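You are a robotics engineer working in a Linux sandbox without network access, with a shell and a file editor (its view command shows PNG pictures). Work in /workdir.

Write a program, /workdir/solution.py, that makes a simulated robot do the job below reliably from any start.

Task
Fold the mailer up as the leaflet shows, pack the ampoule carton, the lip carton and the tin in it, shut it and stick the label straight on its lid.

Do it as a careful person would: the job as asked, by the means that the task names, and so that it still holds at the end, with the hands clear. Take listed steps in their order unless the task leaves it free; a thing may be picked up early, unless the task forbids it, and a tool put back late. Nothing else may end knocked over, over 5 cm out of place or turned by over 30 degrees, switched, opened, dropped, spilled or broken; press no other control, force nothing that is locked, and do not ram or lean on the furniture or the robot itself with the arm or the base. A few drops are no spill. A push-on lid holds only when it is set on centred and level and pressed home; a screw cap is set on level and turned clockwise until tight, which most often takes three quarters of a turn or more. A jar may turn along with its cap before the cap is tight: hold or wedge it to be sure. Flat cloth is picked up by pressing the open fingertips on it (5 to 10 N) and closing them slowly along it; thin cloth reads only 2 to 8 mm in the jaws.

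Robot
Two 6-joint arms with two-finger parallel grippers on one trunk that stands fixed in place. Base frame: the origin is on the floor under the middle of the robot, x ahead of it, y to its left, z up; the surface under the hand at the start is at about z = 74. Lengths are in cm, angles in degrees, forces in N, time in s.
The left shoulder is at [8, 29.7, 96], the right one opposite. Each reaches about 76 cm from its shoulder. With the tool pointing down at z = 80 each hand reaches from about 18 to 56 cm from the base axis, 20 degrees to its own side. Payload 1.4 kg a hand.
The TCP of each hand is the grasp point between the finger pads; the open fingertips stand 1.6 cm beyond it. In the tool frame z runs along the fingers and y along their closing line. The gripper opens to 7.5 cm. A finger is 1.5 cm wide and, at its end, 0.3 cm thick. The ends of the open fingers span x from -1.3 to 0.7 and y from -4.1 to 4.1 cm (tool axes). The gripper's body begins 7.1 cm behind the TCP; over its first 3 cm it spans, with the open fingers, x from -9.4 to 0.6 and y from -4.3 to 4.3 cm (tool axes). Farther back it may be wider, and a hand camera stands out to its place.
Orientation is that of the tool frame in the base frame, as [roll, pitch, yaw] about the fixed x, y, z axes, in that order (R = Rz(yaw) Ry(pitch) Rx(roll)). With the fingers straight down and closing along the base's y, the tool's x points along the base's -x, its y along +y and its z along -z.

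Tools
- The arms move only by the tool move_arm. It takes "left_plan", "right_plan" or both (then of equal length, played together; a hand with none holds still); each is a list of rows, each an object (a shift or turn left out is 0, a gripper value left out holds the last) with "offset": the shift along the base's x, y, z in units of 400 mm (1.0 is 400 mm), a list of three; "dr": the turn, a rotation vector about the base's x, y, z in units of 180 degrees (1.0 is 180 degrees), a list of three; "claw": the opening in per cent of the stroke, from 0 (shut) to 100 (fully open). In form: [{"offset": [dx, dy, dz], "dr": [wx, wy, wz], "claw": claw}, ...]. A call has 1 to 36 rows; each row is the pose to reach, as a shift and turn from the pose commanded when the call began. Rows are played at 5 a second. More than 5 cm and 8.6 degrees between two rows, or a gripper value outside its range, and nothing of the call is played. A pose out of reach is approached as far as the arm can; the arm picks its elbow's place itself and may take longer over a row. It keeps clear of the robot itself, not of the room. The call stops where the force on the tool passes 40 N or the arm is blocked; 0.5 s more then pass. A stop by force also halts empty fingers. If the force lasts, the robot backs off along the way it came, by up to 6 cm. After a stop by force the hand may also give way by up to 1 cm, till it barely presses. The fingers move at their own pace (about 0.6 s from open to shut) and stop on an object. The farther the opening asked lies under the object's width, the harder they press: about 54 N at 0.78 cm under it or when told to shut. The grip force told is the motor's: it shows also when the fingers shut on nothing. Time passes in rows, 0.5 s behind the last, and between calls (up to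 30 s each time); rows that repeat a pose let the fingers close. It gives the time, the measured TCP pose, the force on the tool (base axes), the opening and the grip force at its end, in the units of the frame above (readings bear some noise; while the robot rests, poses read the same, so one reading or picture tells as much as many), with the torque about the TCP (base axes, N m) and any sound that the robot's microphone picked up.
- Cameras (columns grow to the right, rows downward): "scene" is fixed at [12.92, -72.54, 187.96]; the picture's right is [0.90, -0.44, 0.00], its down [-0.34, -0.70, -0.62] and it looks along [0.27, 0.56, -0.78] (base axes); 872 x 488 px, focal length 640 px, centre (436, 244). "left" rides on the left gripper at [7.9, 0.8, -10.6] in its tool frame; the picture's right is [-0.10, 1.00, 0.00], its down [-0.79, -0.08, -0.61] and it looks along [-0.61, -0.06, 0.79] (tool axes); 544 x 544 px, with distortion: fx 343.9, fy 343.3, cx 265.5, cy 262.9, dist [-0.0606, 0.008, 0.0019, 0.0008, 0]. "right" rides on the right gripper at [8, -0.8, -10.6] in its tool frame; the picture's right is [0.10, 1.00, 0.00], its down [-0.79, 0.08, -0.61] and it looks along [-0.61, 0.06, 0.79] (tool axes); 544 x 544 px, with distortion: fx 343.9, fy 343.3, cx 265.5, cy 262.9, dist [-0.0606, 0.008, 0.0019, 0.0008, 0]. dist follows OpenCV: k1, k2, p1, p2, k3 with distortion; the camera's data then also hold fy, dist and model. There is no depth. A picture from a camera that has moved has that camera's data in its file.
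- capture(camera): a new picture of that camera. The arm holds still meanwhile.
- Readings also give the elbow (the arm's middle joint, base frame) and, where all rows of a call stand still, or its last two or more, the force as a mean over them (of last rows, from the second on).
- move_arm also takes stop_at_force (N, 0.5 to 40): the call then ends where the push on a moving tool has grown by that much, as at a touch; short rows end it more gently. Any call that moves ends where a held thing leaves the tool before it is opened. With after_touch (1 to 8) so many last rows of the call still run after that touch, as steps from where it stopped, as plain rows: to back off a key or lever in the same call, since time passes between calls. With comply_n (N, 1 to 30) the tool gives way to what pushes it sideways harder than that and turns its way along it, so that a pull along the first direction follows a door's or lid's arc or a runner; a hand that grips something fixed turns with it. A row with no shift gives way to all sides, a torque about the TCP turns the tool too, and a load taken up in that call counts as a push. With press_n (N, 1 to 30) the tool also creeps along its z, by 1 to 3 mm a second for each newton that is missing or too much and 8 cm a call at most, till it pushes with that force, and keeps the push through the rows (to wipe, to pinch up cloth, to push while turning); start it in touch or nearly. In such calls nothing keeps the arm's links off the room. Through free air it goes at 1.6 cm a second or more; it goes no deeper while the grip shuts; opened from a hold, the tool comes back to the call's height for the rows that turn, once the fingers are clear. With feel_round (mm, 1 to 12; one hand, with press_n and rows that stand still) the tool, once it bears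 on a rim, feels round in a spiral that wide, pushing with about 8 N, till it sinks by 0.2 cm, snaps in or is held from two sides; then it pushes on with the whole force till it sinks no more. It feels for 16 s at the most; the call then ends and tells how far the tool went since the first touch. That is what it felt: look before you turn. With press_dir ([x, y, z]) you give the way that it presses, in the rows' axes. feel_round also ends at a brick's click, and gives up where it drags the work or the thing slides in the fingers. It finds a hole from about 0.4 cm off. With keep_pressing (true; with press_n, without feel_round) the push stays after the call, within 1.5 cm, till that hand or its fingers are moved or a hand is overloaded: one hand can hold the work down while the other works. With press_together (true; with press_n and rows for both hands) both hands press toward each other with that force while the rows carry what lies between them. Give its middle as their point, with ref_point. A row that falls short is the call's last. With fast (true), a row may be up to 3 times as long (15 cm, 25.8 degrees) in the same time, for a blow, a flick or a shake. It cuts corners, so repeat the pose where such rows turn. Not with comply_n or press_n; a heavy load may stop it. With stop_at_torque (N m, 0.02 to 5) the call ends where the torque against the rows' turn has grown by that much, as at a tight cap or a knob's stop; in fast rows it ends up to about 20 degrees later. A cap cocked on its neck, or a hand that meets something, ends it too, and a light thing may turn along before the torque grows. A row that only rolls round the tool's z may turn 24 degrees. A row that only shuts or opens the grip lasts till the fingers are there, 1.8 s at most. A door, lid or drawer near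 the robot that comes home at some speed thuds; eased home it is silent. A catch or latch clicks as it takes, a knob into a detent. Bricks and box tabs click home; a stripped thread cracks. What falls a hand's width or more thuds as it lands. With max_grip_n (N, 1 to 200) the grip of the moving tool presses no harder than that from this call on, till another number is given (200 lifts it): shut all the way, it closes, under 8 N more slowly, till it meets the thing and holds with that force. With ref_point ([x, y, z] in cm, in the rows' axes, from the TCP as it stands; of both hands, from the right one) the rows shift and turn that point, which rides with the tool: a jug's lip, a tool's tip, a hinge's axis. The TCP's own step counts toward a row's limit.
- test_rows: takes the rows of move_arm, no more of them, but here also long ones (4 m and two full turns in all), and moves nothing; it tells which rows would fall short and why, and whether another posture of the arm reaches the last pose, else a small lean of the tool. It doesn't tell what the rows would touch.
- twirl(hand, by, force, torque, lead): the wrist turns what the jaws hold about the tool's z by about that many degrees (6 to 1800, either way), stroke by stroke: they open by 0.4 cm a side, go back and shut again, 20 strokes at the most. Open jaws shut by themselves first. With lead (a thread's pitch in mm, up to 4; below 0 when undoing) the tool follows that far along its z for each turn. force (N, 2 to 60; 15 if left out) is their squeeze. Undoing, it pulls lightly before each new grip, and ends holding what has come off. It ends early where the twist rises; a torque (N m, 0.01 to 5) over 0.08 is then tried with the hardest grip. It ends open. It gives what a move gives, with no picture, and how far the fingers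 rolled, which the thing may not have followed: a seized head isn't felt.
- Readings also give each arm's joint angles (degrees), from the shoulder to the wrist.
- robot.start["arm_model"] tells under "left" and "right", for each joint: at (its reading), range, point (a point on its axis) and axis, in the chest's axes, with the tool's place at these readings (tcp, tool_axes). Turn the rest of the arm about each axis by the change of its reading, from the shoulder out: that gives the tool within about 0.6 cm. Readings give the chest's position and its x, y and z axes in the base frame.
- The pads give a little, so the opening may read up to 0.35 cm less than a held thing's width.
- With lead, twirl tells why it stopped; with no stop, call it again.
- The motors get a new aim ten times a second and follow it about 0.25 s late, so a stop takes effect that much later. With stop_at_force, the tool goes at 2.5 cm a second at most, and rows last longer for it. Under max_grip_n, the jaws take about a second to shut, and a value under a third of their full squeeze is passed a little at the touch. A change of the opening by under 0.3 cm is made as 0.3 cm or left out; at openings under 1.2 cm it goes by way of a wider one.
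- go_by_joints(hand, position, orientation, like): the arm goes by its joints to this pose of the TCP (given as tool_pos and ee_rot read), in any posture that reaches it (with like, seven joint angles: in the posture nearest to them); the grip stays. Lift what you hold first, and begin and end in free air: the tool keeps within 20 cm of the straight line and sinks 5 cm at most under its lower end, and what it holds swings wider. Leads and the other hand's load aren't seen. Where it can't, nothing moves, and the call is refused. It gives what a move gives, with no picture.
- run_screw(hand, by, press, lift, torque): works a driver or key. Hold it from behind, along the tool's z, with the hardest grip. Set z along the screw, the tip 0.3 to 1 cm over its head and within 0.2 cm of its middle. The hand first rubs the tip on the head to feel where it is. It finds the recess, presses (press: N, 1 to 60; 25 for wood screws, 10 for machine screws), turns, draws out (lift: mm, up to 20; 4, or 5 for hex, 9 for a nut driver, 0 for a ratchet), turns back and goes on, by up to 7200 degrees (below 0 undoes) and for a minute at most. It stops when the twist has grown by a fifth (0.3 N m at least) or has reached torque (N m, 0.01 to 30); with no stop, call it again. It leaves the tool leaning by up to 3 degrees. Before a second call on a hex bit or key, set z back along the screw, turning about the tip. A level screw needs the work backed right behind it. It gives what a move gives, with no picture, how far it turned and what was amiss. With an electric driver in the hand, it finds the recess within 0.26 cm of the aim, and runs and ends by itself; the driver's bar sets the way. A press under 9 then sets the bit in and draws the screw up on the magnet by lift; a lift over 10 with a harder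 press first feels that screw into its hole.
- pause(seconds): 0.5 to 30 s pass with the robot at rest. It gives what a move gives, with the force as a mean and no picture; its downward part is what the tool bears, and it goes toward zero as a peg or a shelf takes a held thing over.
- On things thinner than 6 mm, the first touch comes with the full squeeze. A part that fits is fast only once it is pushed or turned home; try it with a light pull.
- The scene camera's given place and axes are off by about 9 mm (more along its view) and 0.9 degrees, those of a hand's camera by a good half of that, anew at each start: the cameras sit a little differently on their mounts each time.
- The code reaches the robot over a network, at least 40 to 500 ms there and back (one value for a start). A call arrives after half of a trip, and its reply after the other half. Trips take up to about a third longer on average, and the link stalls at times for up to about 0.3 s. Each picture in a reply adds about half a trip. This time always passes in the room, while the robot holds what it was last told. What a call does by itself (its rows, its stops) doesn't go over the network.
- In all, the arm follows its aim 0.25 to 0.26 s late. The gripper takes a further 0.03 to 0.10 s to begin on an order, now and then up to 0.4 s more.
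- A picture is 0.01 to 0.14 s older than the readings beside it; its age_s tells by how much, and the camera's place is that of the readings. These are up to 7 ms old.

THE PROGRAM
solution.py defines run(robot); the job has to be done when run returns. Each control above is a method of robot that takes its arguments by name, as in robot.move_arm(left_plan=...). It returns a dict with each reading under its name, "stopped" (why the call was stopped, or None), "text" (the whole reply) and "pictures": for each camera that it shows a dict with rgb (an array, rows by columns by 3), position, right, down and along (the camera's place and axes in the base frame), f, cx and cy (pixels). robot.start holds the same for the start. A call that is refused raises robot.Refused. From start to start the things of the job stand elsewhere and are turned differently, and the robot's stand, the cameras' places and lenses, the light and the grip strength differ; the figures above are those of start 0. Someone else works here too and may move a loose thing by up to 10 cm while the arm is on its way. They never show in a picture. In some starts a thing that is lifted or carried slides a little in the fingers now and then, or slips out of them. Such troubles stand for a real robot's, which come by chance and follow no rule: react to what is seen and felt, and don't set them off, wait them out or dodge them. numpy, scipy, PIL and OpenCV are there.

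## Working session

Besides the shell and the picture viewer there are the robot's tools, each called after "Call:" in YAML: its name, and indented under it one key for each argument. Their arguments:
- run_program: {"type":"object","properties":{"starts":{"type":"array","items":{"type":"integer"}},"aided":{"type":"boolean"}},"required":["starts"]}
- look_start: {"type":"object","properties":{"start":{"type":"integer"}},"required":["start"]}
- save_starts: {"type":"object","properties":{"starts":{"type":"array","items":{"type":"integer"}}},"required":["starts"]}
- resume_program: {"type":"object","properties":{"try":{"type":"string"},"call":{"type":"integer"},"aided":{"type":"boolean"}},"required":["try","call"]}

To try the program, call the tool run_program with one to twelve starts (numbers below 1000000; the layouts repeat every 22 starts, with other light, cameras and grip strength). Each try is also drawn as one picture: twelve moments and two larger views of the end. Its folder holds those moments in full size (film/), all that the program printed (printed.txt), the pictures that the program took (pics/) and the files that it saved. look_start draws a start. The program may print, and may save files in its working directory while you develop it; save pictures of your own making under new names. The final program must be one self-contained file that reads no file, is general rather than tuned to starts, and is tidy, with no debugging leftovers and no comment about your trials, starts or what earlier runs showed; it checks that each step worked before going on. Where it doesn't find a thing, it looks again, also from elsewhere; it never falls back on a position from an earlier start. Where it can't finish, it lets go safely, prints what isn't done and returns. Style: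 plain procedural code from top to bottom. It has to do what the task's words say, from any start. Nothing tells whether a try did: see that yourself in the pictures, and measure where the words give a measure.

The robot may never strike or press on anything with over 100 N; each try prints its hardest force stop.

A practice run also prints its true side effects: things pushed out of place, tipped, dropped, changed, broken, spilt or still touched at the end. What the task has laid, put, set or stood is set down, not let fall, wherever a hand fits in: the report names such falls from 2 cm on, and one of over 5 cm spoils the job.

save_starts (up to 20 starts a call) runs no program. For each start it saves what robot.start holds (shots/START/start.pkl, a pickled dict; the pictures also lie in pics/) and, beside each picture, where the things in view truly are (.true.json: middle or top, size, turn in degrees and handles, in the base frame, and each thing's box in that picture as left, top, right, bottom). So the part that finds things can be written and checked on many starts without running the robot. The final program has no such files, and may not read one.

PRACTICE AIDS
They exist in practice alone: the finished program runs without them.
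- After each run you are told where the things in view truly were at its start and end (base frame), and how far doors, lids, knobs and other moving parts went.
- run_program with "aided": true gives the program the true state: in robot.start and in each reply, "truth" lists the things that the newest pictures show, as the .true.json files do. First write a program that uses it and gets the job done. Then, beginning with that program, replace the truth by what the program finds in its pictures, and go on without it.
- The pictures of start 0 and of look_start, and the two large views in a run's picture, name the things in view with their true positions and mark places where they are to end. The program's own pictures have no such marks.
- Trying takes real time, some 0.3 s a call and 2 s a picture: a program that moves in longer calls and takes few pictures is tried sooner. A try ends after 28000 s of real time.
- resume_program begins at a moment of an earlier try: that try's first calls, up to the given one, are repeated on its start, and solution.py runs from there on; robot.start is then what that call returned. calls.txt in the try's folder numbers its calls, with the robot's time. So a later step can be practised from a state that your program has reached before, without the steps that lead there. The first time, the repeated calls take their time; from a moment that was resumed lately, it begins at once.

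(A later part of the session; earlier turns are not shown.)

```bash
cd /workdir; cat src/10_arm.py src/20_mailer.py
```

```text
"""Folds the mailer, packs the three goods in it, shuts it and sticks the label on its lid.

Lengths are in cm, angles in degrees and forces in N. Places on the mailer are given as
(u, v, z): u along the floor to the right, v toward the lid, z above the table. A hand's
strokes are written as for the right hand, and mirrored in u for the left.
"""
import re
from collections import namedtuple
from itertools import product
from types import SimpleNamespace

import cv2
import numpy as np
from scipy.optimize import least_squares
from scipy.spatial import cKDTree
from scipy.spatial.transform import Rotation

HANDS = ('left', 'right')
OTHER = {'left': 'right', 'right': 'left'}
OUTWARD = {'left': -1, 'right': 1}
TABLE = 74.0
X, Y, Z = np.eye(3)
S = SimpleNamespace()


class Failed(Exception):
    """A step that could not be done."""


# ---------------------------------------------------------------- geometry

def about(axis, degrees):
    return Rotation.from_rotvec(np.multiply.outer(degrees, axis), degrees=True).as_matrix()


def turn_between(a, b):
    """The rotation vector, in degrees, that takes orientation a to b."""
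    return Rotation.from_matrix(b @ np.swapaxes(a, -1, -2)).as_rotvec(degrees=True)


def turned(vector):
    return Rotation.from_rotvec(vector, degrees=True).as_matrix()


def cos_sin(degrees):
    return np.cos(np.radians(degrees)), np.sin(np.radians(degrees))


def wrap(degrees, period=360):
    return (degrees + period / 2) % period - period / 2


def length(vectors):
    return np.linalg.norm(vectors, axis=-1)


# ---------------------------------------------------------------- the arms

LIMITS = np.array([[-148, 173], [-88, 118], [22, 175], [-88, 88], [2, 178], [-118, 118]], float)
STIFFNESS = np.array([80, 80, 80, 10, 10, 10.0])
JOINT_FRICTION = np.array([0.3, 0.9, 0.55, 0.45, 0.4, 0.4])
TOOL_DOWN = np.diag([-1.0, 1.0, -1.0])
FINGERTIP = 1.6
WRIST_TO_TIP = np.array([4.4, 0, 16.63 + FINGERTIP])
FULL_GAP, PALM, MOST_STRAIN = 7.5, 8.7, 19.5
BEAM, SHOULDER_RADIUS = (16.3, 88.7), 6.5


def row_of_balls(link, first, last, radius, count):
    return [(link, *centre, radius) for centre in np.linspace(first, last, count)]


# Link (upper arm, forearm, wrist, hand), centre in that link's frame and radius.
ARM_BALLS = np.array(
    row_of_balls(0, (0, 0, 13), (0, 0, 26.4), 4.2, 3)
    + row_of_balls(1, (0, 0, 0), (2.3, 0, 6), 5.5, 2)
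    + row_of_balls(1, (4, 0, 7), (21, 0, 5), 3.2, 6)
    + row_of_balls(1, (24.6, 0, 6), (24.6, 0, 6), 4.6, 1)
    + row_of_balls(1, (26.5, -4, 6), (26.5, 4, 6), 1.6, 2)
    + row_of_balls(2, (8, -2, 1), (8, -2, 1), 2.2, 1)
    + row_of_balls(2, (0.4, 0, 6), (4.5, 0, 2.6), 2.9, 3)
    + row_of_balls(2, (5, 0, 0), (7.2, 0, -1.2), 2.8, 2)
    + row_of_balls(2, (7.5, 0, 1), (7.5, 0, 2.4), 2.6, 2)
    + row_of_balls(3, (-4.4, 0, -19.6), (-4.4, 0, -13.6), 3.0, 3)
    + row_of_balls(3, (-8, -2.9, -10.2), (-0.8, -2.9, -10.2), 1.6, 4)
    + row_of_balls(3, (-8, 2.9, -10.2), (-0.8, 2.9, -10.2), 1.6, 4)
    + row_of_balls(3, (-8, 0, -10.2), (-0.8, 0, -10.2), 1.6, 2)
    + row_of_balls(3, (1, 0, -13.1), (6, 0, -13.1), 1.2, 3)
    + row_of_balls(3, (8.5, 0, -13), (8.5, 0, -13), 2.2, 1))
# A finger and its link as balls: centre from the fingertip, and radius.
FINGER_BALLS = np.array([(0, 0.15, -0.5, 0.5), (-0.4, 0.3, -2, 0.7), (0, 0.5, -4, 0.7), (-2.3, 0.5, -4, 0.7),
                         (-0.2, 0.8, -6.6, 0.9), (-2.2, 0.8, -6.6, 0.9), (-4.2, 0.8, -6.6, 0.9), (-4.2, 3.1, -8, 0.8)])

NO_LOAD = np.zeros((0, 4))
# An arm's error: the offsets of its six joints, and a shift and a turn of the fingertips in the base frame.
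NO_ERROR = np.zeros(12)

# A waypoint: the middle between the fingertips, the tool's axes, the push and the opening.
Way = namedtuple('Way', 'p R push gap')


def shoulder(hand):
    return np.array([6, -30.0 * OUTWARD[hand], 96])


def joints_for(hand, p, R):
    """Joint angles for stacks of fingertip poses; an elbow angle of zero marks those out of reach."""
    side = -OUTWARD[hand]
    wrist = p - R @ WRIST_TO_TIP - shoulder(hand)
    azimuth = np.degrees(np.arctan2(wrist[:, 1], wrist[:, 0]))
    pitch, roll, spin = Rotation.from_matrix(about(Z, -azimuth) @ R @ TOOL_DOWN).as_euler('YXZ', degrees=True).T
    out = length(wrist[:, :2]) - 2 + 7.4 * cos_sin(pitch)[1]
    up = wrist[:, 2] + 7.4 * cos_sin(pitch)[0]
    upper, fore = 26.4, np.hypot(24.5, 6)
    cosine = (out ** 2 + up ** 2 - upper ** 2 - fore ** 2) / (2 * upper * fore)
    bend = np.arccos(np.clip(cosine, -1, 1))
    second = np.degrees(np.arctan2(out, up) - np.arctan2(fore * np.sin(bend), upper + fore * np.cos(bend)))
    third = np.degrees(bend + np.arctan2(6, 24.5)) - 100 * np.maximum(cosine - 1, 0)
    return np.column_stack([-side * azimuth, second, third, pitch - second - third + 180, 90 + side * roll, side * spin])


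def link_frames(hand, q, error):
    """Origins and axes of the upper arm, the forearm, the wrist and the fingertips."""
    side, q = -OUTWARD[hand], q + error[:6]
    swing = about(Z, -side * q[:, 0])
    upper = swing @ about(Y, q[:, 1])
    fore = upper @ about(Y, q[:, 2] - 90)
    wrist = fore @ about(Y, q[:, 3] - 90)
    tool = wrist @ about(X, side * (q[:, 4] - 90)) @ about(Z, side * q[:, 5]) @ TOOL_DOWN
    root = shoulder(hand) + error[6:9] + swing @ [2, 0, 0]
    elbow = root + upper @ [0, 0, 26.4]
    joint = elbow + fore @ [24.5, 0, 6] + wrist @ [0, 0, -7.4]
    return np.stack([root, elbow, joint, joint + tool @ WRIST_TO_TIP], 1), np.stack([upper, fore, wrist, turned(error[9:]) @ tool], 1)


def tip_poses(hand, q, error=NO_ERROR):
    origins, axes = link_frames(hand, q, error)
    return origins[:, 3], axes[:, 3]


def joints_of(hand, ways, error=NO_ERROR):
    return joints_for(hand, np.array([w.p for w in ways]) - error[6:9], turned(-error[9:]) @ np.array([w.R for w in ways])) - error[:6]


def as_true(hand, way):
    """Where the fingertips truly are when they read like this."""
    p, R = tip_poses(hand, joints_of(hand, [way]), S.error[hand])
    return way._replace(p=p[0], R=R[0])


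def as_read(hand, way):
    p, R = tip_poses(hand, joints_of(hand, [way], S.error[hand]))
    return way._replace(p=p[0], R=R[0])


def yielding(hand, q):
    """By how many degrees each joint gives way to one newton on the hand, along each axis."""
    def point(joints):
        p, R = tip_poses(hand, joints)
        return p - S.bears_at[hand] * R[:, :, 2]
    levers = np.stack([point(q + nudge) - point(q) for nudge in 0.01 * np.eye(6)], 1) / np.radians(0.01) / 100
    return np.degrees(levers / STIFFNESS[:, None])


def loaded_joints(hand, ways):
    """The joint angles of the waypoints, those to command so that the soft joints give their push, and the strain of that.

    An arm that trails its command by too much is stopped as blocked, so a push is cut down to what the arm can give.
    """
    q, push = joints_of(hand, ways, S.error[hand]), np.array([w.push for w in ways])
    if not push.any():
        return q, q, 0.0
    give = np.einsum('njk,nk->nj', yielding(hand, q), push)
    (p, R), (pushed, bent) = tip_poses(hand, q), tip_poses(hand, q + give)
    strain = np.maximum(length(turn_between(R, bent)), 1.47 * length(pushed - p))
    return q, q + give * (MOST_STRAIN / np.maximum(strain, MOST_STRAIN))[:, None], strain.max()


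def limit_margin(q):
    return min((q - LIMITS[:, 0]).min(), (LIMITS[:, 1] - q).min())


def arm_balls(hand, q, gaps, error):
    """Centres (row, ball, xyz) and radii of the balls that fill the arm, then its fingers, then what they hold."""
    origins, axes = link_frames(hand, q, error)
    link = ARM_BALLS[:, 0].astype(int)
    centres = [origins[:, link] + np.einsum('nbij,bj->nbi', axes[:, link], ARM_BALLS[:, 1:4])]
    for side in (-1, 1):
        local = (FINGER_BALLS[:, :3] + np.multiply.outer(gaps, Y / 2)[:, None]) * (1, side, 1)
        centres.append(origins[:, 3:] + np.einsum('nij,nbj->nbi', axes[:, 3], local))
    load = S.load[hand]
    centres.append(origins[:, 3:] + np.einsum('nij,bj->nbi', axes[:, 3], load[:, :3]))
    return np.concatenate(centres, 1), np.r_[ARM_BALLS[:, 4], FINGER_BALLS[:, 3], FINGER_BALLS[:, 3], load[:, 3]]


def between(a, b, share):
    return Way(a.p + share * (b.p - a.p), turned(share * turn_between(a.R, b.R)) @ a.R,
               a.push + share * (b.push - a.push), a.gap + share * (b.gap - a.gap))


def steps_between(a, b, cm, degrees):
    return max(1, int(np.ceil(max(length(b.p - a.p) / cm, length(turn_between(a.R, b.R)) / degrees,
                                  length(b.push - a.push) / 8, abs(b.gap - a.gap) / (1.2 * cm)))))


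def filled(plans, cm, degrees):
    """The hands' waypoints with steps between them, in equal number for each hand."""
    dense = {hand: [ways[0]] for hand, ways in plans.items()}
    for k in range(1, len(next(iter(plans.values())))):
        count = max(steps_between(ways[k - 1], ways[k], cm, degrees) for ways in plans.values())
        for hand, ways in plans.items():
            dense[hand] += [between(ways[k - 1], ways[k], (i + 1) / count) for i in range(count)]
    return dense


# ---------------------------------------------------------------- moving

def reading(hand):
    """The fingertips' pose as the robot reads it."""
    R = Rotation.from_euler('xyz', S.reply[hand + '_ee_rot'], degrees=True).as_matrix()
    return Way(S.reply[hand + '_tool_pos'] + FINGERTIP * R[:, 2], R, np.zeros(3), S.reply[hand + '_finger_gap'])


def felt(hand):
    """The push of the fingertips, from how far the joints lag behind their command."""
    now, sent = joints_of(hand, [reading(hand), S.sent[hand]])
    return np.linalg.lstsq(yielding(hand, now[None])[0], sent - now - S.lead[hand] * JOINT_FRICTION)[0]


def stay(hand):
    """The hand is to stay where it has got to, without pushing."""
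    S.aim[hand], S.lead[hand] = as_true(hand, reading(hand))._replace(gap=S.sent[hand].gap), np.zeros(6)


def commands(hand, ways):
    """Poses to command for these waypoints, ahead of them by the load and by the joints' friction."""
    q = loaded_joints(hand, ways)[1]
    if limit_margin(q[1:]) < -3:
        raise Failed(f'the {hand} hand cannot reach a place')
    leads = [S.lead[hand]]
    for step in np.diff(q, axis=0):
        leads.append(np.clip(leads[-1] + step / 0.25, -1, 1))
    S.lead[hand] = leads[-1]
    q = np.clip(q + np.array(leads) * JOINT_FRICTION, LIMITS[:, 0] + 0.5, LIMITS[:, 1] - 0.5)
    poses = [Way(p, R, np.zeros(3), w.gap) for p, R, w in zip(*tip_poses(hand, q), ways)]
    return [S.sent[hand]] + poses[1:]


def row_for(origin, way):
    shift = way.p - origin.p - FINGERTIP * (way.R[:, 2] - origin.R[:, 2])
    return {'offset': (shift / 40).tolist(), 'dr': (turn_between(origin.R, way.R) / 180).tolist(),
            'claw': float(np.clip(100 * way.gap / FULL_GAP, 0, 100))}


def shortfalls():
    """For each hand that fell short in the last call: the row, and by how many centimetres and degrees."""
    found = re.findall(r'(left|right) hand out of reach.*?row (\d+).*?short by ([\d.]+) cm and ([\d.]+)', S.reply['text'])
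    return {hand: (int(row), float(cm), float(degrees)) for hand, row, cm, degrees in found}


def cut_short(last, row, cm, degrees):
    """The pose that a hand was sent to in place of a row that it could not take."""
    step = row_for(last, row)
    size, miss = max((40 * length(step['offset']), cm), (18 * length(step['dr']), degrees / 10))
    return between(last, row, max(1 - miss / max(size, 0.01), 0))._replace(gap=row.gap)


def move(plans, cm=3.5, degrees=7, settle=1, carrying=False, **options):
    """Takes the hands through their waypoints together. Tells whether they got there.

    Card that slides off a finger, a jolt or a row that falls a little short also ends a call. The hands then go on,
    unless a thing that is being carried may be lost.
    """
    dense = filled({hand: [S.aim[hand], *ways] for hand, ways in plans.items()}, cm, degrees)
    rows = {hand: commands(hand, ways) for hand, ways in dense.items()}
    rows = {hand: ways + ways[-1:] * settle for hand, ways in rows.items()}
    patience = 8
    while len(rows[next(iter(rows))]) > 1:
        rows = filled({hand: [S.sent[hand], *ways[1:]] for hand, ways in rows.items()}, 4.6, 8.3)
        S.reply = S.robot.move_arm(**{hand + '_plan': [row_for(ways[0], w) for w in ways[1:37]]
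                                      for hand, ways in rows.items()}, **options)
        S.clicks += S.reply['text'].count('click')
        stopped, short = S.reply['stopped'] or '', shortfalls()
        played = min([36, len(rows[next(iter(rows))]) - 1] + [row for row, _, _ in short.values()])
        if stopped:
            row = re.search(r'row (\d+)', stopped)
            played = max(int(row[1]) - 2, 0) if row else 0
            patience -= 9 if carrying or not row else 1 if 'left the tool' in stopped else 3 if 'force' in stopped else 5
            rows = {hand: rows.get(hand, [S.sent[hand]] * len(rows[next(iter(rows))])) for hand in HANDS}
            S.sent = {hand: reading(hand)._replace(gap=rows[hand][played + 1].gap) for hand in HANDS}
        else:
            S.sent.update({hand: ways[played] for hand, ways in rows.items()})
            for hand, (_, short_cm, short_degrees) in short.items():
                S.sent[hand] = cut_short(*rows[hand][played - 1:played + 1], short_cm, short_degrees)
                patience -= 9 if short_cm > 3.5 or short_degrees > 9 else 0.3 + 0.5 * short_cm
        if patience < 0:
            S.wariness = min(S.wariness + 0.6 * bool(short), 1.2)
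            for hand in rows:
                stay(hand)
            return False
        rows = {hand: ways[played:] for hand, ways in rows.items()}
    S.aim.update({hand: ways[-1] for hand, ways in plans.items()})
    return True


def together(plans, cm=1.2, **options):
    if not move(plans, cm, **options):
        raise Failed('a hand was stopped on its way')


def stroke(hand, ways, cm=1.2, **options):
    together({hand: ways}, cm, **options)


def grip(hand, gap, force=200, wait=0):
    stroke(hand, [S.aim[hand]._replace(gap=gap)], cm=FULL_GAP, settle=1 + round(5 * wait), max_grip_n=force)


def true_up(hand):
    """In free air a hand rests where it is sent. If it does not, a row was cut short, and the command is put right."""
    p, R = tip_poses(hand, joints_of(hand, [reading(hand)]) + S.lead[hand] * JOINT_FRICTION)
    if length(p[0] - S.sent[hand].p) > 0.6 or length(turn_between(R[0], S.sent[hand].R)) > 2.5:
        S.sent[hand] = S.sent[hand]._replace(p=p[0], R=R[0])
        stroke(hand, [S.aim[hand]])


def forget_load(hand):
    S.held.pop(hand, None)
    S.load[hand] = NO_LOAD


def shifted(way, shift):
    return way._replace(p=way.p + shift, push=np.zeros(3))


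# ---------------------------------------------------------------- the mailer

CARD = 0.3
FLOOR_U, FLOOR_V, WALL = 10.33, 5.65, 6.8
EAR_U, TOP_U, INNER_U, FLAP_U = 10.0, 17.12, 17.8, 24.32
LID_V, TUCK_V, WING_U = 12.45, 23.38, 9.25
EAR = np.array([(EAR_U, 6.03), (15.1, 6.03), (15.1, 10.75), (12.7, 12.1), (EAR_U, 12.2)])
WING = np.array([(WING_U, 12.72), (10.2, 12.85), (11.4, 13.35), (13.05, 14.7), (15.02, 17.3), (15.02, 20.7), (WING_U, 22.85)])
NOTCH = np.array([(-1.15, 0), (-0.95, 0.55), (-0.55, 0.92), (0, 1.05), (0.55, 0.92), (0.95, 0.55), (1.15, 0)]) - (0, LID_V)
TAB = np.array([(FLAP_U, 1.85), (FLAP_U + 0.25, 2.2), (FLAP_U + 0.25, 3.65), (FLAP_U, 4.0)])

# A panel: the one it hangs on, a point of its hinge, the way it runs from there, and its flat outline.
Panel = namedtuple('Panel', 'parent hinge runs outline')


def rectangle(u0, u1, v0, v1):
    return np.array([(u0, v0), (u1, v0), (u1, v1), (u0, v1)])


def blank_panels():
    panels = {
        'floor': Panel(None, (0, 0), Y, rectangle(-FLOOR_U, FLOOR_U, -FLOOR_V, FLOOR_V)),
        'front wall': Panel('floor', (0, -FLOOR_V), -Y, np.vstack([rectangle(EAR_U, -EAR_U, -FLOOR_V, -LID_V)[[3, 0, 1, 2]], NOTCH])),
        'back wall': Panel('floor', (0, FLOOR_V), Y, rectangle(-EAR_U, EAR_U, FLOOR_V, LID_V)),
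        'lid': Panel('back wall', (0, LID_V), Y, rectangle(-WING_U, WING_U, LID_V, TUCK_V)),
        'tuck flap': Panel('lid', (0, TUCK_V), Y, np.array([(-8.75, TUCK_V), (8.75, TUCK_V), (8.75, 27.5), (8.2, 28.9),
                                                           (6.8, 29.5), (-6.8, 29.5), (-8.2, 28.9), (-8.75, 27.5)]))}
    for side, s in OUTWARD.items():
        for name, parent, hinge, outline in (
                ('front ear', 'front wall', EAR_U, EAR * (1, -1)),
                ('back ear', 'back wall', EAR_U, EAR),
                ('wing', 'lid', WING_U, WING),
                ('outer wall', 'floor', FLOOR_U, rectangle(FLOOR_U, TOP_U, -FLOOR_V, FLOOR_V)),
                ('wall top', side + ' outer wall', TOP_U, rectangle(TOP_U, INNER_U, -5.35, 5.35)),
                ('inner wall', side + ' wall top', INNER_U,
                 np.array([(INNER_U, -5.3), (FLAP_U, -5), *TAB[::-1] * (1, -1), *TAB, (FLAP_U, 5), (INNER_U, 5.3)]))):
            panels[f'{side} {name}'] = Panel(parent, (s * hinge, 0), s * X, outline * (s, 1))
    return panels


PANELS = blank_panels()
SLOTS = [rectangle(9.42, 9.88, 1.77, 4.12) * signs for signs in product((-1, 1), (-1, 1))]


def panel_frames(folds):
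    """For each panel the turn and shift that take its flat outline to its place on the mailer."""
    frames = {None: (np.eye(3), CARD / 2 * Z)}
    for name, panel in PANELS.items():
        R, t = frames[panel.parent]
        fold, hinge = about(np.cross(panel.runs, Z), folds.get(name, 0.0)), np.array([*panel.hinge, 0])
        frames[name] = R @ fold, t + R @ (hinge - fold @ hinge)
    return frames


def grid_in(outline, step):
    low, high = outline.min(0), outline.max(0)
    axes = [np.linspace(a, b, int(np.ceil((b - a) / step)) + 1) for a, b in zip(low, high)]
    contour = outline.astype(np.float32)
    return np.array([p for p in product(*axes) if cv2.pointPolygonTest(contour, p, True) > -0.2])


def along_outline(outline, step):
    return np.vstack([np.linspace(a, b, int(np.ceil(length(b - a) / step)), endpoint=False)
                      for a, b in zip(outline, np.roll(outline, -1, 0))])


PANEL_POINTS = {name: grid_in(panel.outline, 1.3) for name, panel in PANELS.items()}
BLANK_OUTLINE = np.pad(np.vstack([along_outline(panel.outline, 3) for panel in PANELS.values()]), ((0, 0), (0, 1)))


def placed(pose, points):
    """Points of a thing's own frame in the base frame, for its pose (x, y, yaw) on the table."""
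    return np.asarray(points) @ about(Z, pose[2]).T + (pose[0], pose[1], TABLE)


def mailer_points(folds, without=()):
    frames = panel_frames(folds)
    return placed(S.mailer, np.vstack([points @ frames[name][0][:, :2].T + frames[name][1]
                                       for name, points in PANEL_POINTS.items() if name not in without]))


def edge_height(name):
    R, t = panel_frames(S.folds)[name]
    return (PANEL_POINTS[name] @ R[:, :2].T + t)[:, 2].max()


def tool(lean=0, forward=0, yaw=0, spin=0):
    """Tool axes on the mailer. At zero the fingers point down and close along u, with the camera in front.

    The hand leans out to its own side and the fingers point forward; a spin of 90 puts the camera outside.
    """
    return about(Z, -yaw) @ about(Y, lean) @ about(X, forward) @ about(Z, spin + 90) @ TOOL_DOWN


def at(hand, place, R, gap=0.0, push=(0, 0, 0), finger=None, pose=None):
    """A waypoint on the mailer, mirrored for the left hand.

    With finger (a direction), it is the tip of the finger on that side that comes to the place.
    """
    place = np.array(place, float)
    if finger is not None:
        place -= np.sign(R[:, 1] @ finger) * gap / 2 * R[:, 1]
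    pose = S.mailer if pose is None else pose
    to_base = about(Z, pose[2]) @ np.diag([OUTWARD[hand], 1, 1])
    return Way(placed(pose, np.zeros(3)) + to_base @ place, to_base @ R @ np.diag([1, OUTWARD[hand], 1]), to_base @ np.array(push, float), gap)


def dip(R):
    """How far the lowest corner of the shut fingers lies under the middle of their tips."""
    return 0.5 * abs(R[2, 0]) + 0.3 * abs(R[2, 1])


def tip_on_mailer(hand):
    offset = as_true(hand, reading(hand)).p - placed(S.mailer, np.zeros(3))
    return offset @ about(Z, S.mailer[2]) * (OUTWARD[hand], 1, 1)


# ---------------------------------------------------------------- choosing postures and routes

CLUTTER_TOP, FEEDER_TOP = 1.5, 7.5
SIZES = {'feeder': (12, 11.8), 'label': (8, 11)}


def obstacles(without=(), sweeps=()):
    """Points of all that stands on the table, with the mailer also in the given further states of folding."""
    clouds = [mailer_points({**S.folds, **folds}, without) for folds in ({}, *sweeps)]
    for name, (width, depth) in SIZES.items():
        if name in S.places and name not in without:
            top = grid_in(rectangle(-width / 2, width / 2, -depth / 2, depth / 2), 1.5)
            clouds += [placed(S.places[name], np.c_[top, np.full(len(top), z)]) for z in np.arange(FEEDER_TOP + 0.3, 4, -1.5)]
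    if 'clutter' not in without:
        clouds.append(S.clutter + CLUTTER_TOP * Z)
    points = np.vstack([*clouds, shoulder('left') - 50 * X])
    return cKDTree(points[points[:, 2] > TABLE + 0.9])


def swept(hand, ways):
    """The balls that the arm fills along these waypoints, as it stands and as it is commanded."""
    dense = filled({hand: list(ways)}, 3, 10)[hand]
    (q, commanded, strain), gaps = loaded_joints(hand, dense), [w.gap for w in dense]
    centres, radii = arm_balls(hand, q, gaps, S.error[hand])
    q, centres = np.vstack([q, commanded]), np.vstack([centres, arm_balls(hand, commanded, gaps, NO_ERROR)[0]])
    trees = {radius: cKDTree(centres[:, radii == radius].reshape(-1, 3)) for radius in np.unique(radii)}
    return SimpleNamespace(q=q, centres=centres, radii=radii, real=len(dense), strain=strain, trees=trees)


def room_for(arm, cloud, other):
    """For each step, the least room between an arm and the table, the things on it, the robot's body and the other arm."""
    centres = arm.centres[:arm.real]
    rooms = [(cloud.query(centres, distance_upper_bound=9)[0] - arm.radii).min(1),
             (centres[..., 2] - TABLE - arm.radii)[:, :len(ARM_BALLS)].min(1)]
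    ahead, above = arm.centres[:, 5:, 0] - BEAM[0], arm.centres[:, 5:, 2] - BEAM[1]
    own = [np.hypot(np.maximum(ahead, 0), np.maximum(above, 0)) + np.minimum(np.maximum(ahead, above), 0) - arm.radii[5:],
           length(abs(arm.centres[:, 14:, :2]) - shoulder('left')[:2]) - SHOULDER_RADIUS - arm.radii[14:]]
    for radius, tree in other.trees.items() if other else ():
        own.append(tree.query(arm.centres, distance_upper_bound=radius + 10)[0] - arm.radii - radius - 1)
    return np.concatenate([*rooms, np.hstack(own).min(1) - S.wariness]).reshape(-1, arm.real).min(0)


def trouble(hand, ways, cloud, other):
    """A cost that grows as the waypoints near the joints' limits, a stretched arm, a strained wrist or a collision."""
    arm = swept(hand, ways)
    margin = limit_margin(arm.q)
    if margin < 1:
        return 1000 - margin
    room = room_for(arm, cloud, other).min()
    return (max(7 - margin, 0) + 0.015 * max(55 - arm.q[:, 2].min(), 0) ** 2 + 0.3 * max(arm.strain - 13, 0)
            + max(arm.strain - MOST_STRAIN, 0) + 4 * max(1.5 - room, 0) + 30 * max(0.3 - room, 0))


def standing(hand):
    return swept(hand, [S.aim[hand]])


def choose(hand, make, cloud, other, **choices):
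    """The arguments for make whose waypoints are the least trouble. Of each choice the first is liked best."""
    ranked = sorted(product(*(enumerate(values) for values in choices.values())), key=lambda c: sum(k for k, _ in c))
    best, least = None, np.inf
    for combination in ranked:
        cost = 0.5 * sum(k for k, _ in combination)
        if cost >= least:
            break
        arguments = dict(zip(choices, (value for _, value in combination)))
        cost += trouble(hand, make(**arguments), cloud, other)
        if cost < least:
            best, least = arguments, cost
    if least >= 1000:
        raise Failed(f'the {hand} hand finds no posture for its work')
    return best


def by_joints(hand, nodes):
    """Waypoints that lead from node to node evenly in all joints."""
    q = joints_of(hand, nodes, S.error[hand])
    ways = []
    for k, node in enumerate(nodes[1:]):
        if 0 in (k, len(nodes) - 2 - k) and length(node.p - nodes[k].p) == 0:
            continue
        count = steps_between(nodes[k], node, 3, 6)
        inner = tip_poses(hand, np.linspace(q[k], q[k + 1], count + 1), S.error[hand])
        gaps = np.linspace(nodes[k].gap, node.gap, count + 1)
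        ways += [Way(p, R, np.zeros(3), gap) for p, R, gap in zip(*inner, gaps)][1:-1] + [node]
    return ways


def parked(hand, gap):
    return Way(np.array([31, -27.0 * OUTWARD[hand], TABLE + 20]), TOOL_DOWN, np.zeros(3), gap)


def travel(hand, goal, **options):
    """Goes through free air by the most direct route that keeps clear."""
    here = shifted(S.aim[hand], 0)
    cloud, other, out = obstacles(), standing(OTHER[hand]), -OUTWARD[hand] * Y
    detours = [0 * Z, 5 * Z, 5 * out + 2 * Z, 3 * Z - 6 * X, 11 * Z, 7 * out + 3 * Z - 8 * X, 9 * Z - 7 * X, 12 * out + 6 * Z - 4 * X,
               2 * Z - 17 * X]
    best, least = None, np.inf
    for first, last in sorted(product(detours, detours), key=lambda pair: length(np.array(pair)).sum()):
        cost = 0.15 * (length(first) + length(last))
        if cost >= least:
            break
        ways = by_joints(hand, [here, shifted(here, first), shifted(goal, last), goal])
        arm = swept(hand, [here, *ways])
        if limit_margin(arm.q) > -2:
            room = room_for(arm, cloud, other)
            cost += (np.maximum(3 - room, 0) ** 2).sum() + 30 * max(0.5 - room.min(), 0) + max(3 - limit_margin(arm.q), 0)
            if cost < least:
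                best, least = ways, cost
    if best is None:
        raise Failed(f'the {hand} hand finds no way to its work')
    stroke(hand, best, cm=4, degrees=8, **options)
    true_up(hand)


def park(hand):
    travel(hand, parked(hand, S.aim[hand].gap))


def arrive(goals):
    """Brings both hands to their goals, the one first that the other is less in the way of."""
    cloud = obstacles()
    costs = {hand: trouble(hand, [goal], cloud, standing(OTHER[hand])) for hand, goal in goals.items()}
    order = sorted(goals, key=costs.get)
    if costs[order[0]] > 6:
        park(order[1])
    for hand in order:
        travel(hand, goals[hand])
```

```bash
cd /workdir; cat src/35_look.py src/55_lid.py src/70_run.py
```

```text
# ---------------------------------------------------------------- following the mailer

# What is estimated together: the errors of both arms and the mailer's pose. S.doubt is its covariance.
PARTS = {'left': slice(0, 12), 'right': slice(12, 24), 'mailer': slice(24, 27)}
ARM_SPREAD = np.array([0.8, 0.8, 1.2, 3.5, 2, 3.5, 1.1, 0.8, 0.5, 0.6, 0.7, 0.4])
POSTURE_SPREAD = np.array([0.1, 0.1, 0.1, 0.22, 0.22, 0.22, 0, 0, 0])
STILL, NUDGED, MOVED = (0.12, 0.12, 0.3), (1, 1, 4), (8, 8, 25)


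def picture(hand):
    return view_of(hand, S.robot.capture(camera=hand)['pictures'][hand])


def bearing(hand, read):
    """How the error of fingertips that read like this, and the mailer's pose, depend on what is estimated."""
    q, tips = joints_of(hand, [read]), as_true(hand, read)
    p, R = tip_poses(hand, q + 0.01 * np.eye(6), S.error[hand])
    slopes = np.zeros((9, 27))
    slopes[:6, PARTS[hand]] = np.c_[np.c_[p - tips.p, turn_between(tips.R, R)].T / 0.01, np.eye(6)]
    slopes[6:, PARTS['mailer']] = np.eye(3)
    return slopes


def first_doubt():
    """The joints may be off by degrees, but the resting fingertips only by millimetres."""
    doubt = np.diag(np.r_[ARM_SPREAD, ARM_SPREAD, MOVED] ** 2)
    slopes = np.vstack([bearing(hand, reading(hand))[:3] for hand in HANDS])
    return doubt - doubt @ slopes.T @ np.linalg.solve(slopes @ doubt @ slopes.T + 0.35 ** 2 * np.eye(6), slopes @ doubt)


def best_fit(view, poses, guesses, spread):
    """Fits the mailer from each of these poses, and then from each guess at a fold."""
    place_camera(view)
    fit = SimpleNamespace(view=view, slopes=bearing(view.hand, view.read[view.hand]), all_doubt=S.doubt + np.diag(np.r_[np.zeros(24), spread] ** 2))
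    fit.prior = fit.slopes @ fit.all_doubt @ fit.slopes.T + np.diag(POSTURE_SPREAD ** 2)
    doubt = np.diag(np.r_[np.zeros(9), [14 if name in guesses else 3 for name in NAMES[1:]]] ** 2)
    doubt[:9, :9] = fit.prior

    def tried(pose, folds, **options):
        result = fitted(view, np.r_[np.zeros(6), pose, [folds[name] for name in NAMES[1:]]], doubt, **options)
        return result.merit, pose, folds, result
    folds = {**S.folds, **{name: angles[0] for name, angles in guesses.items()}}
    if len(poses) > 3:
        rough = sorted((tried(pose, folds, scales=(45, 32, 22, 14, 9)) for pose in poses), key=lambda t: -t[0])
        poses = [result.state[6:9] for *_, result in rough[:3]]
    best = max((tried(pose, folds) for pose in poses), key=lambda t: t[0])
    for name, angles in guesses.items():
        rival = max([best] + [tried(best[1], {**best[2], name: angle}) for angle in angles[1:]], key=lambda t: t[0])
        best = rival if rival[0] > best[0] + 0.012 else best
    vars(fit).update(vars(best[3]), pose=best[1], guessed=list(guesses))
    return fit


def learn(fit):
    """Takes a fit over into the estimates, if it explains its picture."""
    if fit.stray > 0.2 or fit.share < (0.3 if fit.stray > 0.05 else 0.15):
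        return False
    gain = fit.all_doubt @ fit.slopes.T @ np.linalg.inv(fit.prior)
    change = gain @ (fit.state[:9] - np.r_[np.zeros(6), fit.pose])
    S.doubt = fit.all_doubt - gain @ (fit.prior - fit.doubt[:9, :9]) @ gain.T
    S.mailer = np.r_[fit.state[6:8], wrap(fit.state[8] + 90) - 90]
    for hand in HANDS:
        aim = as_read(hand, S.aim[hand])
        S.error[hand] = S.error[hand] + change[PARTS[hand]]
        S.aim[hand] = as_true(hand, aim)
    for name, angle, variance in zip(NAMES[1:], fit.state[9:], np.diag(fit.doubt)[9:]):
        if name in fit.guessed or variance < 2:
            S.folds[name] = angle
    place_camera(fit.view)
    return True


def look(hand, guesses=None, spread=NUDGED):
    """Takes a picture and brings the mailer's pose and folds up to date.

    Guesses are angles that folds may have; the first holds unless the picture speaks for another.
    """
    view = picture(hand)
    if not learn(best_fit(view, [S.mailer], guesses or {}, spread)):
        raise Failed('the mailer is not as expected')
    return view


# ---------------------------------------------------------------- finding the other things

# Length, width and height, in the order of packing.
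GOODS = {'ampoule carton': (11.5, 5.2, 1.6), 'lip carton': (8.5, 4.6, 1.6), 'tin': (5.6, 5.6, 1.7)}
TRAY_FLOOR = 0.4
LABEL_HALF = np.array([3.0, 4.0])


def block(long, wide, low, high):
    return np.array([*product((-long / 2, long / 2), (-wide / 2, wide / 2), (low, high))])


LABEL_CORNERS = block(*2 * LABEL_HALF, -0.005, 0.005)


def patches(mask, least=150, thinnest=1):
    """The outlines of the patches in a mask, largest first."""
    mask = cv2.morphologyEx(cv2.morphologyEx(mask.astype(np.uint8), cv2.MORPH_OPEN, disc(1)), cv2.MORPH_CLOSE, disc(4))
    cv2.drawContours(mask, cv2.findContours(mask, cv2.RETR_EXTERNAL, cv2.CHAIN_APPROX_NONE)[0], -1, 1, cv2.FILLED)
    contours = cv2.findContours(cv2.morphologyEx(mask, cv2.MORPH_OPEN, disc(thinnest)), cv2.RETR_EXTERNAL, cv2.CHAIN_APPROX_NONE)[0]
    return [c[:, 0].astype(float) for c in sorted(contours, key=cv2.contourArea, reverse=True) if cv2.contourArea(c) > least]


def outside_of(corners, pixels):
    """How many pixels each of these lies outside the convex hull of the corners."""
    hull = corners[cv2.convexHull(np.float32(corners), returnPoints=False)[:, 0]]
    normals = (np.roll(hull, -1, 0) - hull)[:, ::-1] * (1, -1)
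    normals /= np.maximum(length(normals), 1e-9)[:, None]
    return (pixels @ normals.T - (hull * normals).sum(1)).max(1) + 0.5


def own_outline(view, patch):
    """The points of a patch's outline that may be a convex body's own, and not those of print, glare or what hides it."""
    return patch[(outside_of(patch, patch) > -2) & in_sight(view, patch)]


def misses_of(view, corners, pixels):
    """How many pixels each of these lies off a convex body's outline. The body's sides may be too dark to tell."""
    shown = projected(view, view.eye, corners)[0]
    return np.maximum(outside_of(shown, pixels), 0) + np.minimum(outside_of(shown[1::2], pixels), 0)


def fitted_body(view, corners, patch):
    """The pose on the table of a convex body with this outline, and the share of a whole outline that bears it out.

    The corners are listed in pairs: one of the underside, and the one above it.
    """
    pixels, place = own_outline(view, patch), on_level(view, patch.mean(0)[None], corners[1, 2])[0]
    if len(pixels) < 30:
        return None, 0
    slack = max(2.2, 0.2 * view.f / length(place - view.eye[0]))

    def misses(pose):
        return misses_of(view, placed(pose, corners), pixels) * 2.2 / slack
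    fits = [least_squares(misses, (*place[:2], yaw), x_scale=(1, 1, 10), loss='soft_l1', max_nfev=20) for yaw in (0, 45, 90, 135)]
    pose = least_squares(misses, min(fits, key=lambda fit: fit.cost).x, x_scale=(1, 1, 10), loss='cauchy', max_nfev=20).x
    whole = cv2.arcLength(cv2.convexHull(np.float32(projected(view, view.eye, placed(pose, corners))[0])), True)
    return pose, ((abs(misses(pose)) < 2.2).sum() - (misses(pose) > 5).sum()) / (0.9 * whole)


def find_label(views):
    """The label is a white rectangle at the feeder's height, with the dark feeder round it. It faces the robot."""
    found = [(0.35, None)]
    inside, around = ([(u, v, FEEDER_TOP) for u, v in spots] for spots in (product((-2, 0, 2), (0, 2, 3)), product((-4.3, 4.3), (1, 3, 5.5))))
    for view in views:
        for patch in patches(view.colours['white'], 600, 6)[:8]:
            pose, share = fitted_body(view, LABEL_CORNERS + FEEDER_TOP * Z, patch)
            if share > 0.35:
                pose[2] = wrap(pose[2] + 90, 180) - 90
                light, dark = (np.median(at_pixels(view.bright, projected(view, view.eye, placed(pose, spots))[0])) for spots in (inside, around))
                if dark < 0.6 * light:
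                    found.append((share, pose))
    pose = max(found, key=lambda pair: pair[0])[1]
    if pose is not None:
        S.places.update(label=pose, feeder=np.r_[placed(pose, (0, 4.3, 0))[:2], pose[2]])
    return pose is not None


def body_of(name, level):
    long, wide, high = GOODS[name]
    if long > wide:
        return block(long, wide, level, level + high)
    return np.array([(*np.multiply(cos_sin(angle), wide / 2), z) for angle in range(0, 360, 15) for z in (level, level + high)])


def find_good(views, name, level=TRAY_FLOOR):
    """The pose of one of the goods, told by its colour, or None. Glare may part it in two."""
    found = [(None, 0.4)]
    for view in views:
        parts = patches(view.colours[name])[:2]
        found += [fitted_body(view, body_of(name, level), patch) for patch in parts + [np.vstack(parts) for _ in parts[1:]]]
    return max(found, key=lambda pair: pair[1])[0]


# ---------------------------------------------------------------- looking over the table

# The table as a grid of square centimetres.
TABLE_CELLS = np.stack(np.meshgrid(np.arange(10, 100), np.arange(-70, 70), [TABLE]), -1)[:, :, 0]
# Where the hands look from: place of the right hand, and its lean, forward tilt, yaw and spin.
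LOOKOUTS = [((33, -33, 26), (0, 6, 0, 0)), ((32, -15, 26), (15, 5, 10, 0)), ((36, -15, 22), (15, 0, 0, 90))]
FURTHER_LOOKOUTS = [((36, -46, 26), (0, 12, 0, 0)), ((36, -22, 30), (-15, 22, 0, 0))]


def map_table(views):
    """Finds the table's front edge, the places where something stands on it, and the room round them."""
    cells = TABLE_CELLS.reshape(-1, 3)
    free, taken = np.zeros((2, len(cells)))
    for view in views:
        pixels, depth = projected(view, view.eye, cells)
        seen = in_sight(view, pixels) & (depth > 5)
        axes, _, seen_from = posed(np.r_[np.zeros(6), S.mailer, [S.folds[name] for name in NAMES[1:]]], view.eye[0])
        hidden = np.isfinite(first_hit(axes, seen_from, cells - view.eye[0]))
        wood = at_pixels(view.colours['wood'], pixels)
        free += seen & wood
        taken += seen & ~wood & ~hidden
    free, taken = (image.reshape(TABLE_CELLS.shape[:2]) for image in (free, taken))
    ahead = TABLE_CELLS[0, :, 0]
    bare = (free > 3 * taken)[25:-25].sum(0) > 0.6 * (free + taken > 0)[25:-25].sum(0) + 5
    S.edge = ahead[bare.argmax()]
    clutter = cv2.morphologyEx(np.uint8((taken > 4 * free) & (ahead > S.edge + 1)), cv2.MORPH_OPEN, np.ones((3, 3), np.uint8))
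    S.clutter = TABLE_CELLS[clutter > 0]
    S.room = cv2.distanceTransform(1 - clutter, cv2.DIST_L2, 5) - cv2.distanceTransform(clutter, cv2.DIST_L2, 5) - 0.5 + clutter


def room_at(points):
    return at_pixels(S.room, points[:, :2] - TABLE_CELLS[0, 0, :2])


def search_poses(view):
    """Poses round the middle of the card in a picture, in all turns."""
    height = mailer_points(S.folds)[:, 2].mean() - TABLE
    points = on_level(view, view.grid[view.on_card], height)
    middle = np.average(points, 0, length(points - view.eye[0]) ** 3)
    own = (mailer_points(S.folds).mean(0) - placed(S.mailer, np.zeros(3))) @ about(Z, S.mailer[2])
    return [np.r_[(middle - about(Z, yaw) @ own)[:2], yaw] for yaw in range(0, 360, 15)]


def look_from(lookouts):
    views = []
    for (x, y, z), posture in lookouts:
        arrive({hand: at(hand, (-y, x, z), tool(*posture), FULL_GAP * (hand not in S.held), pose=(0, 0, -90)) for hand in HANDS})
        views += [picture(hand) for hand in HANDS]
    return views


def find_mailer(views, unsure=()):
    """Searches these views for the mailer, and for the angles of the folds that are unsure. Tells whether it was found."""
    found = False
    for view in sorted(views, key=lambda view: -len(view.edges)):
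        place_camera(view)
        if len(view.edges) > 150:
            guesses = {name: (S.folds[name], *range(-30 if 'ear' in name else 0, 121, 30)) for name in unsure}
            fit = best_fit(view, [S.mailer], guesses, STILL if found else MOVED)
            if not found and fit.merit < 0.55:
                fit = max(fit, best_fit(view, search_poses(view), guesses, MOVED), key=lambda fit: fit.merit)
            found |= learn(fit)
    return found


def survey():
    """Looks over the table from several places. This also tells how far the hands and their cameras are off."""
    S.views = []
    for lookouts in (LOOKOUTS, FURTHER_LOOKOUTS):
        S.views += look_from(lookouts)
        for hand in HANDS:
            if not S.mount[hand].any():
                errors = [error for error in (mount_error(view) for view in S.views if view.hand == hand) if error is not None]
                S.mount[hand] = np.median(errors, 0) if errors else S.mount[hand]
        found = find_mailer(S.views, S.unsure)
        for view in S.views:
            place_camera(view)
        if found and (find_label([view for view in S.views if view.hand == 'right']) or 'label' in S.places):
            return map_table(S.views)
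    raise Failed('the label is not to be seen' if found else 'the mailer is not to be seen')


# ---------------------------------------------------------------- the lid

LID = TUCK_V - LID_V
LID_PARTS = ['lid', 'tuck flap', 'left wing', 'right wing']


def lid_lean():
    """By how many degrees the lid leans forward from upright."""
    return S.folds['back wall'] + S.folds['lid'] - 90


def on_lid(hand, angle, place, R, gap=0.0, down=0.0, finger=None):
    """A waypoint that is given for the upright lid, from its hinge, and has turned forward with it by this angle."""
    turn = about(X, angle)
    return at(hand, lid_hinge() + turn @ place, turn @ R, gap, (0, 0, -down), finger)


def lid_hinge():
    return np.array([0, FLOOR_V + WALL * cos_sin(np.clip(S.folds['back wall'], 86, 91))[0], WALL + CARD / 2])


def hold_lid(hand, avoid):
    """Takes the standing lid from the side, across its flat wing, and sets it upright."""
    def make(lean, s):
        R = tool(lean, spin=90)
        return [on_lid(hand, angle, (7.2, 0, s) - back * R[:, 2], R, gap)
                for angle, back, gap in ((lid_lean(), 9.5, 4.5), (lid_lean(), 0, 4.5), (0, 0, 0))]
    chosen = choose(hand, make, obstacles(without=['lid', hand + ' wing']), swept(OTHER[hand], avoid), lean=(62, 55, 68), s=(6, 5))
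    arrive({hand: make(**chosen)[0], OTHER[hand]: avoid[0]})
    look(hand)
    ways = make(**chosen)
    stroke(hand, ways[:2], cm=2.5)
    pinch(hand, 'lid')
    stroke(hand, ways[2:])
    S.folds['lid'] -= lid_lean()


def lid_flap_ways(hand, name, lean, along):
    """The tuck flap is creased only so far that it still springs against the front wall, which keeps the lid shut."""
    if name == 'tuck flap':
        return pinch_fold_ways(hand, lid_hinge() + (along, 0, LID), Z, -Y, tool(lean, spin=90), 5.1, S.folds[name], flat=False)
    return pinch_fold_ways(hand, lid_hinge() + (WING_U + 0.2, 0, along), X, -Y, tool(lean, spin=90), 3.7, S.folds[name])


def plan_lid_flap(hand, name):
    choices = dict(lean=(52, 60, 45), along=(1, 3)) if name == 'tuck flap' else dict(lean=(60, 56, 64), along=(5.2, 4.6))
    return choose(hand, lambda **choice: joined(lid_flap_ways(hand, name, **choice)), obstacles(without=[name, 'lid', hand + ' wing']), None, **choices)


def fold_lid_flap(hand, name, pressed=0.0):
    """Gives back the waypoints that let the flap go."""
    chosen = plan_lid_flap(hand, name)
    travel(hand, lid_flap_ways(hand, name, **chosen).enter[0])
    look(hand)
    ways = lid_flap_ways(hand, name, **chosen)
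    pinch_fold(hand, ways, pressed)
    if pressed and not 0.36 < reading(hand).gap < 1.2:
        raise Failed(f'the {name} did not fold over')
    return ways.leave


def fold_lid_flaps():
    """The right hand keeps hold of its wing, so as to steady the lid. Gives back the waypoints that let it go."""
    hold_lid('left', joined(lid_flap_ways('right', 'tuck flap', **plan_lid_flap('right', 'tuck flap'))))
    for _ in range(2):
        if S.folds['tuck flap'] < 42:
            stroke('right', fold_lid_flap('right', 'tuck flap'))
            look('right', {'tuck flap': (62, 0, 25)})
    if S.folds['tuck flap'] < 42:
        raise Failed('the tuck flap did not take its crease')
    leave = fold_lid_flap('right', 'right wing', 0.4)
    S.folds['right wing'] = 172
    grip('left', 3.5)
    stroke('left', [shifted(S.aim['left'], -9.5 * S.aim['left'].R[:, 2])], cm=2.5, settle=0)
    stroke('left', fold_lid_flap('left', 'left wing', 0.8), max_grip_n=200)
    look('left', {'left wing': (95, 20, 60)})
    return leave


def shutting_ways(hand, lean, u):
    """The open fingers sit over the lid's front corner and carry it down; one then presses the lid home."""
    def astride(angle, up=0.0, behind=0.0, force=0.0):
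        R = about(X, -min(angle + 8, 28)) @ tool(np.interp(angle, (0, 30), (lean, 20)), spin=90)
        gap = 3.9 / abs(R[1, 1])
        down = 1.3 + gap * abs(R[2, 1]) - 0.5 * abs(R[2, 0])
        return on_lid(hand, angle, (u, CARD / 2 + behind, LID - down + up), R, gap + behind, force, Y)

    def on_top(angle, force, up=0.0):
        return on_lid(hand, angle, (u, CARD / 2 + 0.2 + up, 7.4), about(X, -7 - angle) @ tool(20, spin=90), 4.4, force, Y)
    first = np.clip(lid_lean(), 0, 52)
    return SimpleNamespace(
        over=[astride(first, 6, 1.5), astride(first, 3.5, 1.5), astride(first, 2, 1.5, 3)],
        enter=[astride(first, 0.6, 1.5, 4), astride(first, 0.2, 0, 4)],
        carry=[astride(angle, force=np.interp(angle, (15, 35), (5, 2.5))) for angle in (5, 15, 25, 35, 45, 52, 58, 63, 68) if angle > first],
        press=[on_top(70, 7), on_top(76, 8), on_top(83, 8), on_top(90, 10), on_top(90, 16)],
        leave=[on_top(90, 6), on_top(90, 0), on_top(90, 0, 1.5), on_top(90, 0, 8)])


def shut_lid(leave):
    chosen = choose('left', lambda **choice: joined(shutting_ways('left', **choice)),
                    obstacles(without=[*LID_PARTS, 'front wall']), None, lean=(35, 25, 45), u=(2, 4))
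    travel('left', shutting_ways('left', **chosen).over[0])
    look('left')
    ways = shutting_ways('left', **chosen)
    stroke('left', ways.over)
    if leave:
        stroke('right', leave, max_grip_n=200)
        S.folds['right wing'] = 98
    S.unsure = ['lid']
    stroke('left', ways.enter + ways.carry + ways.press, cm=0.8, degrees=4, settle=4)
    stroke('left', ways.leave)
    S.folds.update({'lid': 91, 'tuck flap': 90})
    look('left', {'lid': (91, 70, 45)})


def shut_next():
    """Folds the lid's flaps if they need it, and shuts the lid. Tells whether that was still to do."""
    flaps_folded = S.folds['tuck flap'] > 42 and min(S.folds['left wing'], S.folds['right wing']) > 72
    if flaps_folded and lid_lean() > 78:
        return False
    make_room(unfit_for_lid)
    S.unsure = LID_PARTS if lid_lean() < 45 else ['lid']
    shut_lid([] if flaps_folded else fold_lid_flaps())
    return True


# ---------------------------------------------------------------- the job

def set_up(robot):
    S.robot, S.reply, S.clicks, S.wariness, S.label_laid, S.label_pressed = robot, robot.start, 0, 0.0, False, False
    S.aim, S.lead, S.held, S.places, S.unsure, S.packed = {}, {}, {}, {}, [], []
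    S.error, S.mount, S.cast, S.load, S.bears_at = (dict.fromkeys(HANDS, value) for value in (NO_ERROR, np.zeros(3), np.zeros(2), NO_LOAD, 0))
    S.mailer, S.folds, S.clutter = np.zeros(3), dict.fromkeys(NAMES[1:], 0.0), np.zeros((0, 3))
    S.sent, S.doubt = {hand: reading(hand) for hand in HANDS}, first_doubt()
    for hand in HANDS:
        stay(hand)


def back_off():
    """Both hands stop pushing, let go of the mailer and draw back the way that has the most room."""
    gaps = {}
    for hand in HANDS:
        stay(hand)
        gap, S.bears_at[hand] = reading(hand).gap, 0
        if gap < 1 and not isinstance(S.held.get(hand), Hold):
            forget_load(hand)
        gaps[hand] = 0 if hand in S.held else min(gap + 1.8 * (gap > 0.01), FULL_GAP)
    move({hand: [S.aim[hand]._replace(gap=gaps[hand])] for hand in HANDS}, settle=3, max_grip_n=22 if S.held else 200)
    for hand in sorted(HANDS, key=lambda hand: -S.aim[hand].p[2]):
        here, cloud, other = S.aim[hand], obstacles(), standing(OTHER[hand])

        def crowding(shift):
            arm = swept(hand, [here, shifted(here, shift)])
            return (np.maximum(2 - room_for(arm, cloud, other), 0) ** 2).mean() + 9 * max(-limit_margin(arm.q), 0)
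        if here.p[2] < TABLE + 18:
            shifts = [up * Z - back * here.R[:, 2] for up, back in ((9, 0), (5, 5), (2, 9), (0, 10), (5, 0))]
            move({hand: [shifted(here, min(shifts, key=crowding))]}, cm=1.5)


def see_through(take_step, look_first, most_failures):
    """Takes steps until none is left. After one that fails, the hands let go and the table is looked over anew."""
    failures, upset = 0, False
    for _ in range(18 + most_failures):
        try:
            if upset:
                back_off()
            if upset or look_first:
                survey()
            S.unsure, upset, look_first = [], False, False
            if not take_step():
                return
        except (Failed, S.robot.Refused) as failure:
            failures, upset = failures + 1, True
            if failures > most_failures:
                raise Failed(failure)
            print(f'Trying again, as {failure}.')
    raise Failed('it took too many steps')


STAGES = [('folding the mailer', fold_next, True, 8), ('packing', pack_next, True, 8),
          ('shutting the lid', shut_next, False, 4), ('sticking the label on', label_next, False, 4)]


def run(robot):
    set_up(robot)
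    for number, (_, *stage) in enumerate(STAGES):
        try:
            see_through(*stage)
        except Failed as failure:
            print(f'Stopped, as {failure}. Not done: {", ".join(what for what, *_ in STAGES[number:])}.')
            break
    try:
        back_off()
        arrive({hand: parked(hand, S.aim[hand].gap) for hand in HANDS})
    except (Failed, robot.Refused) as failure:
        print(f'The hands could not be drawn right back, as {failure}.')
```

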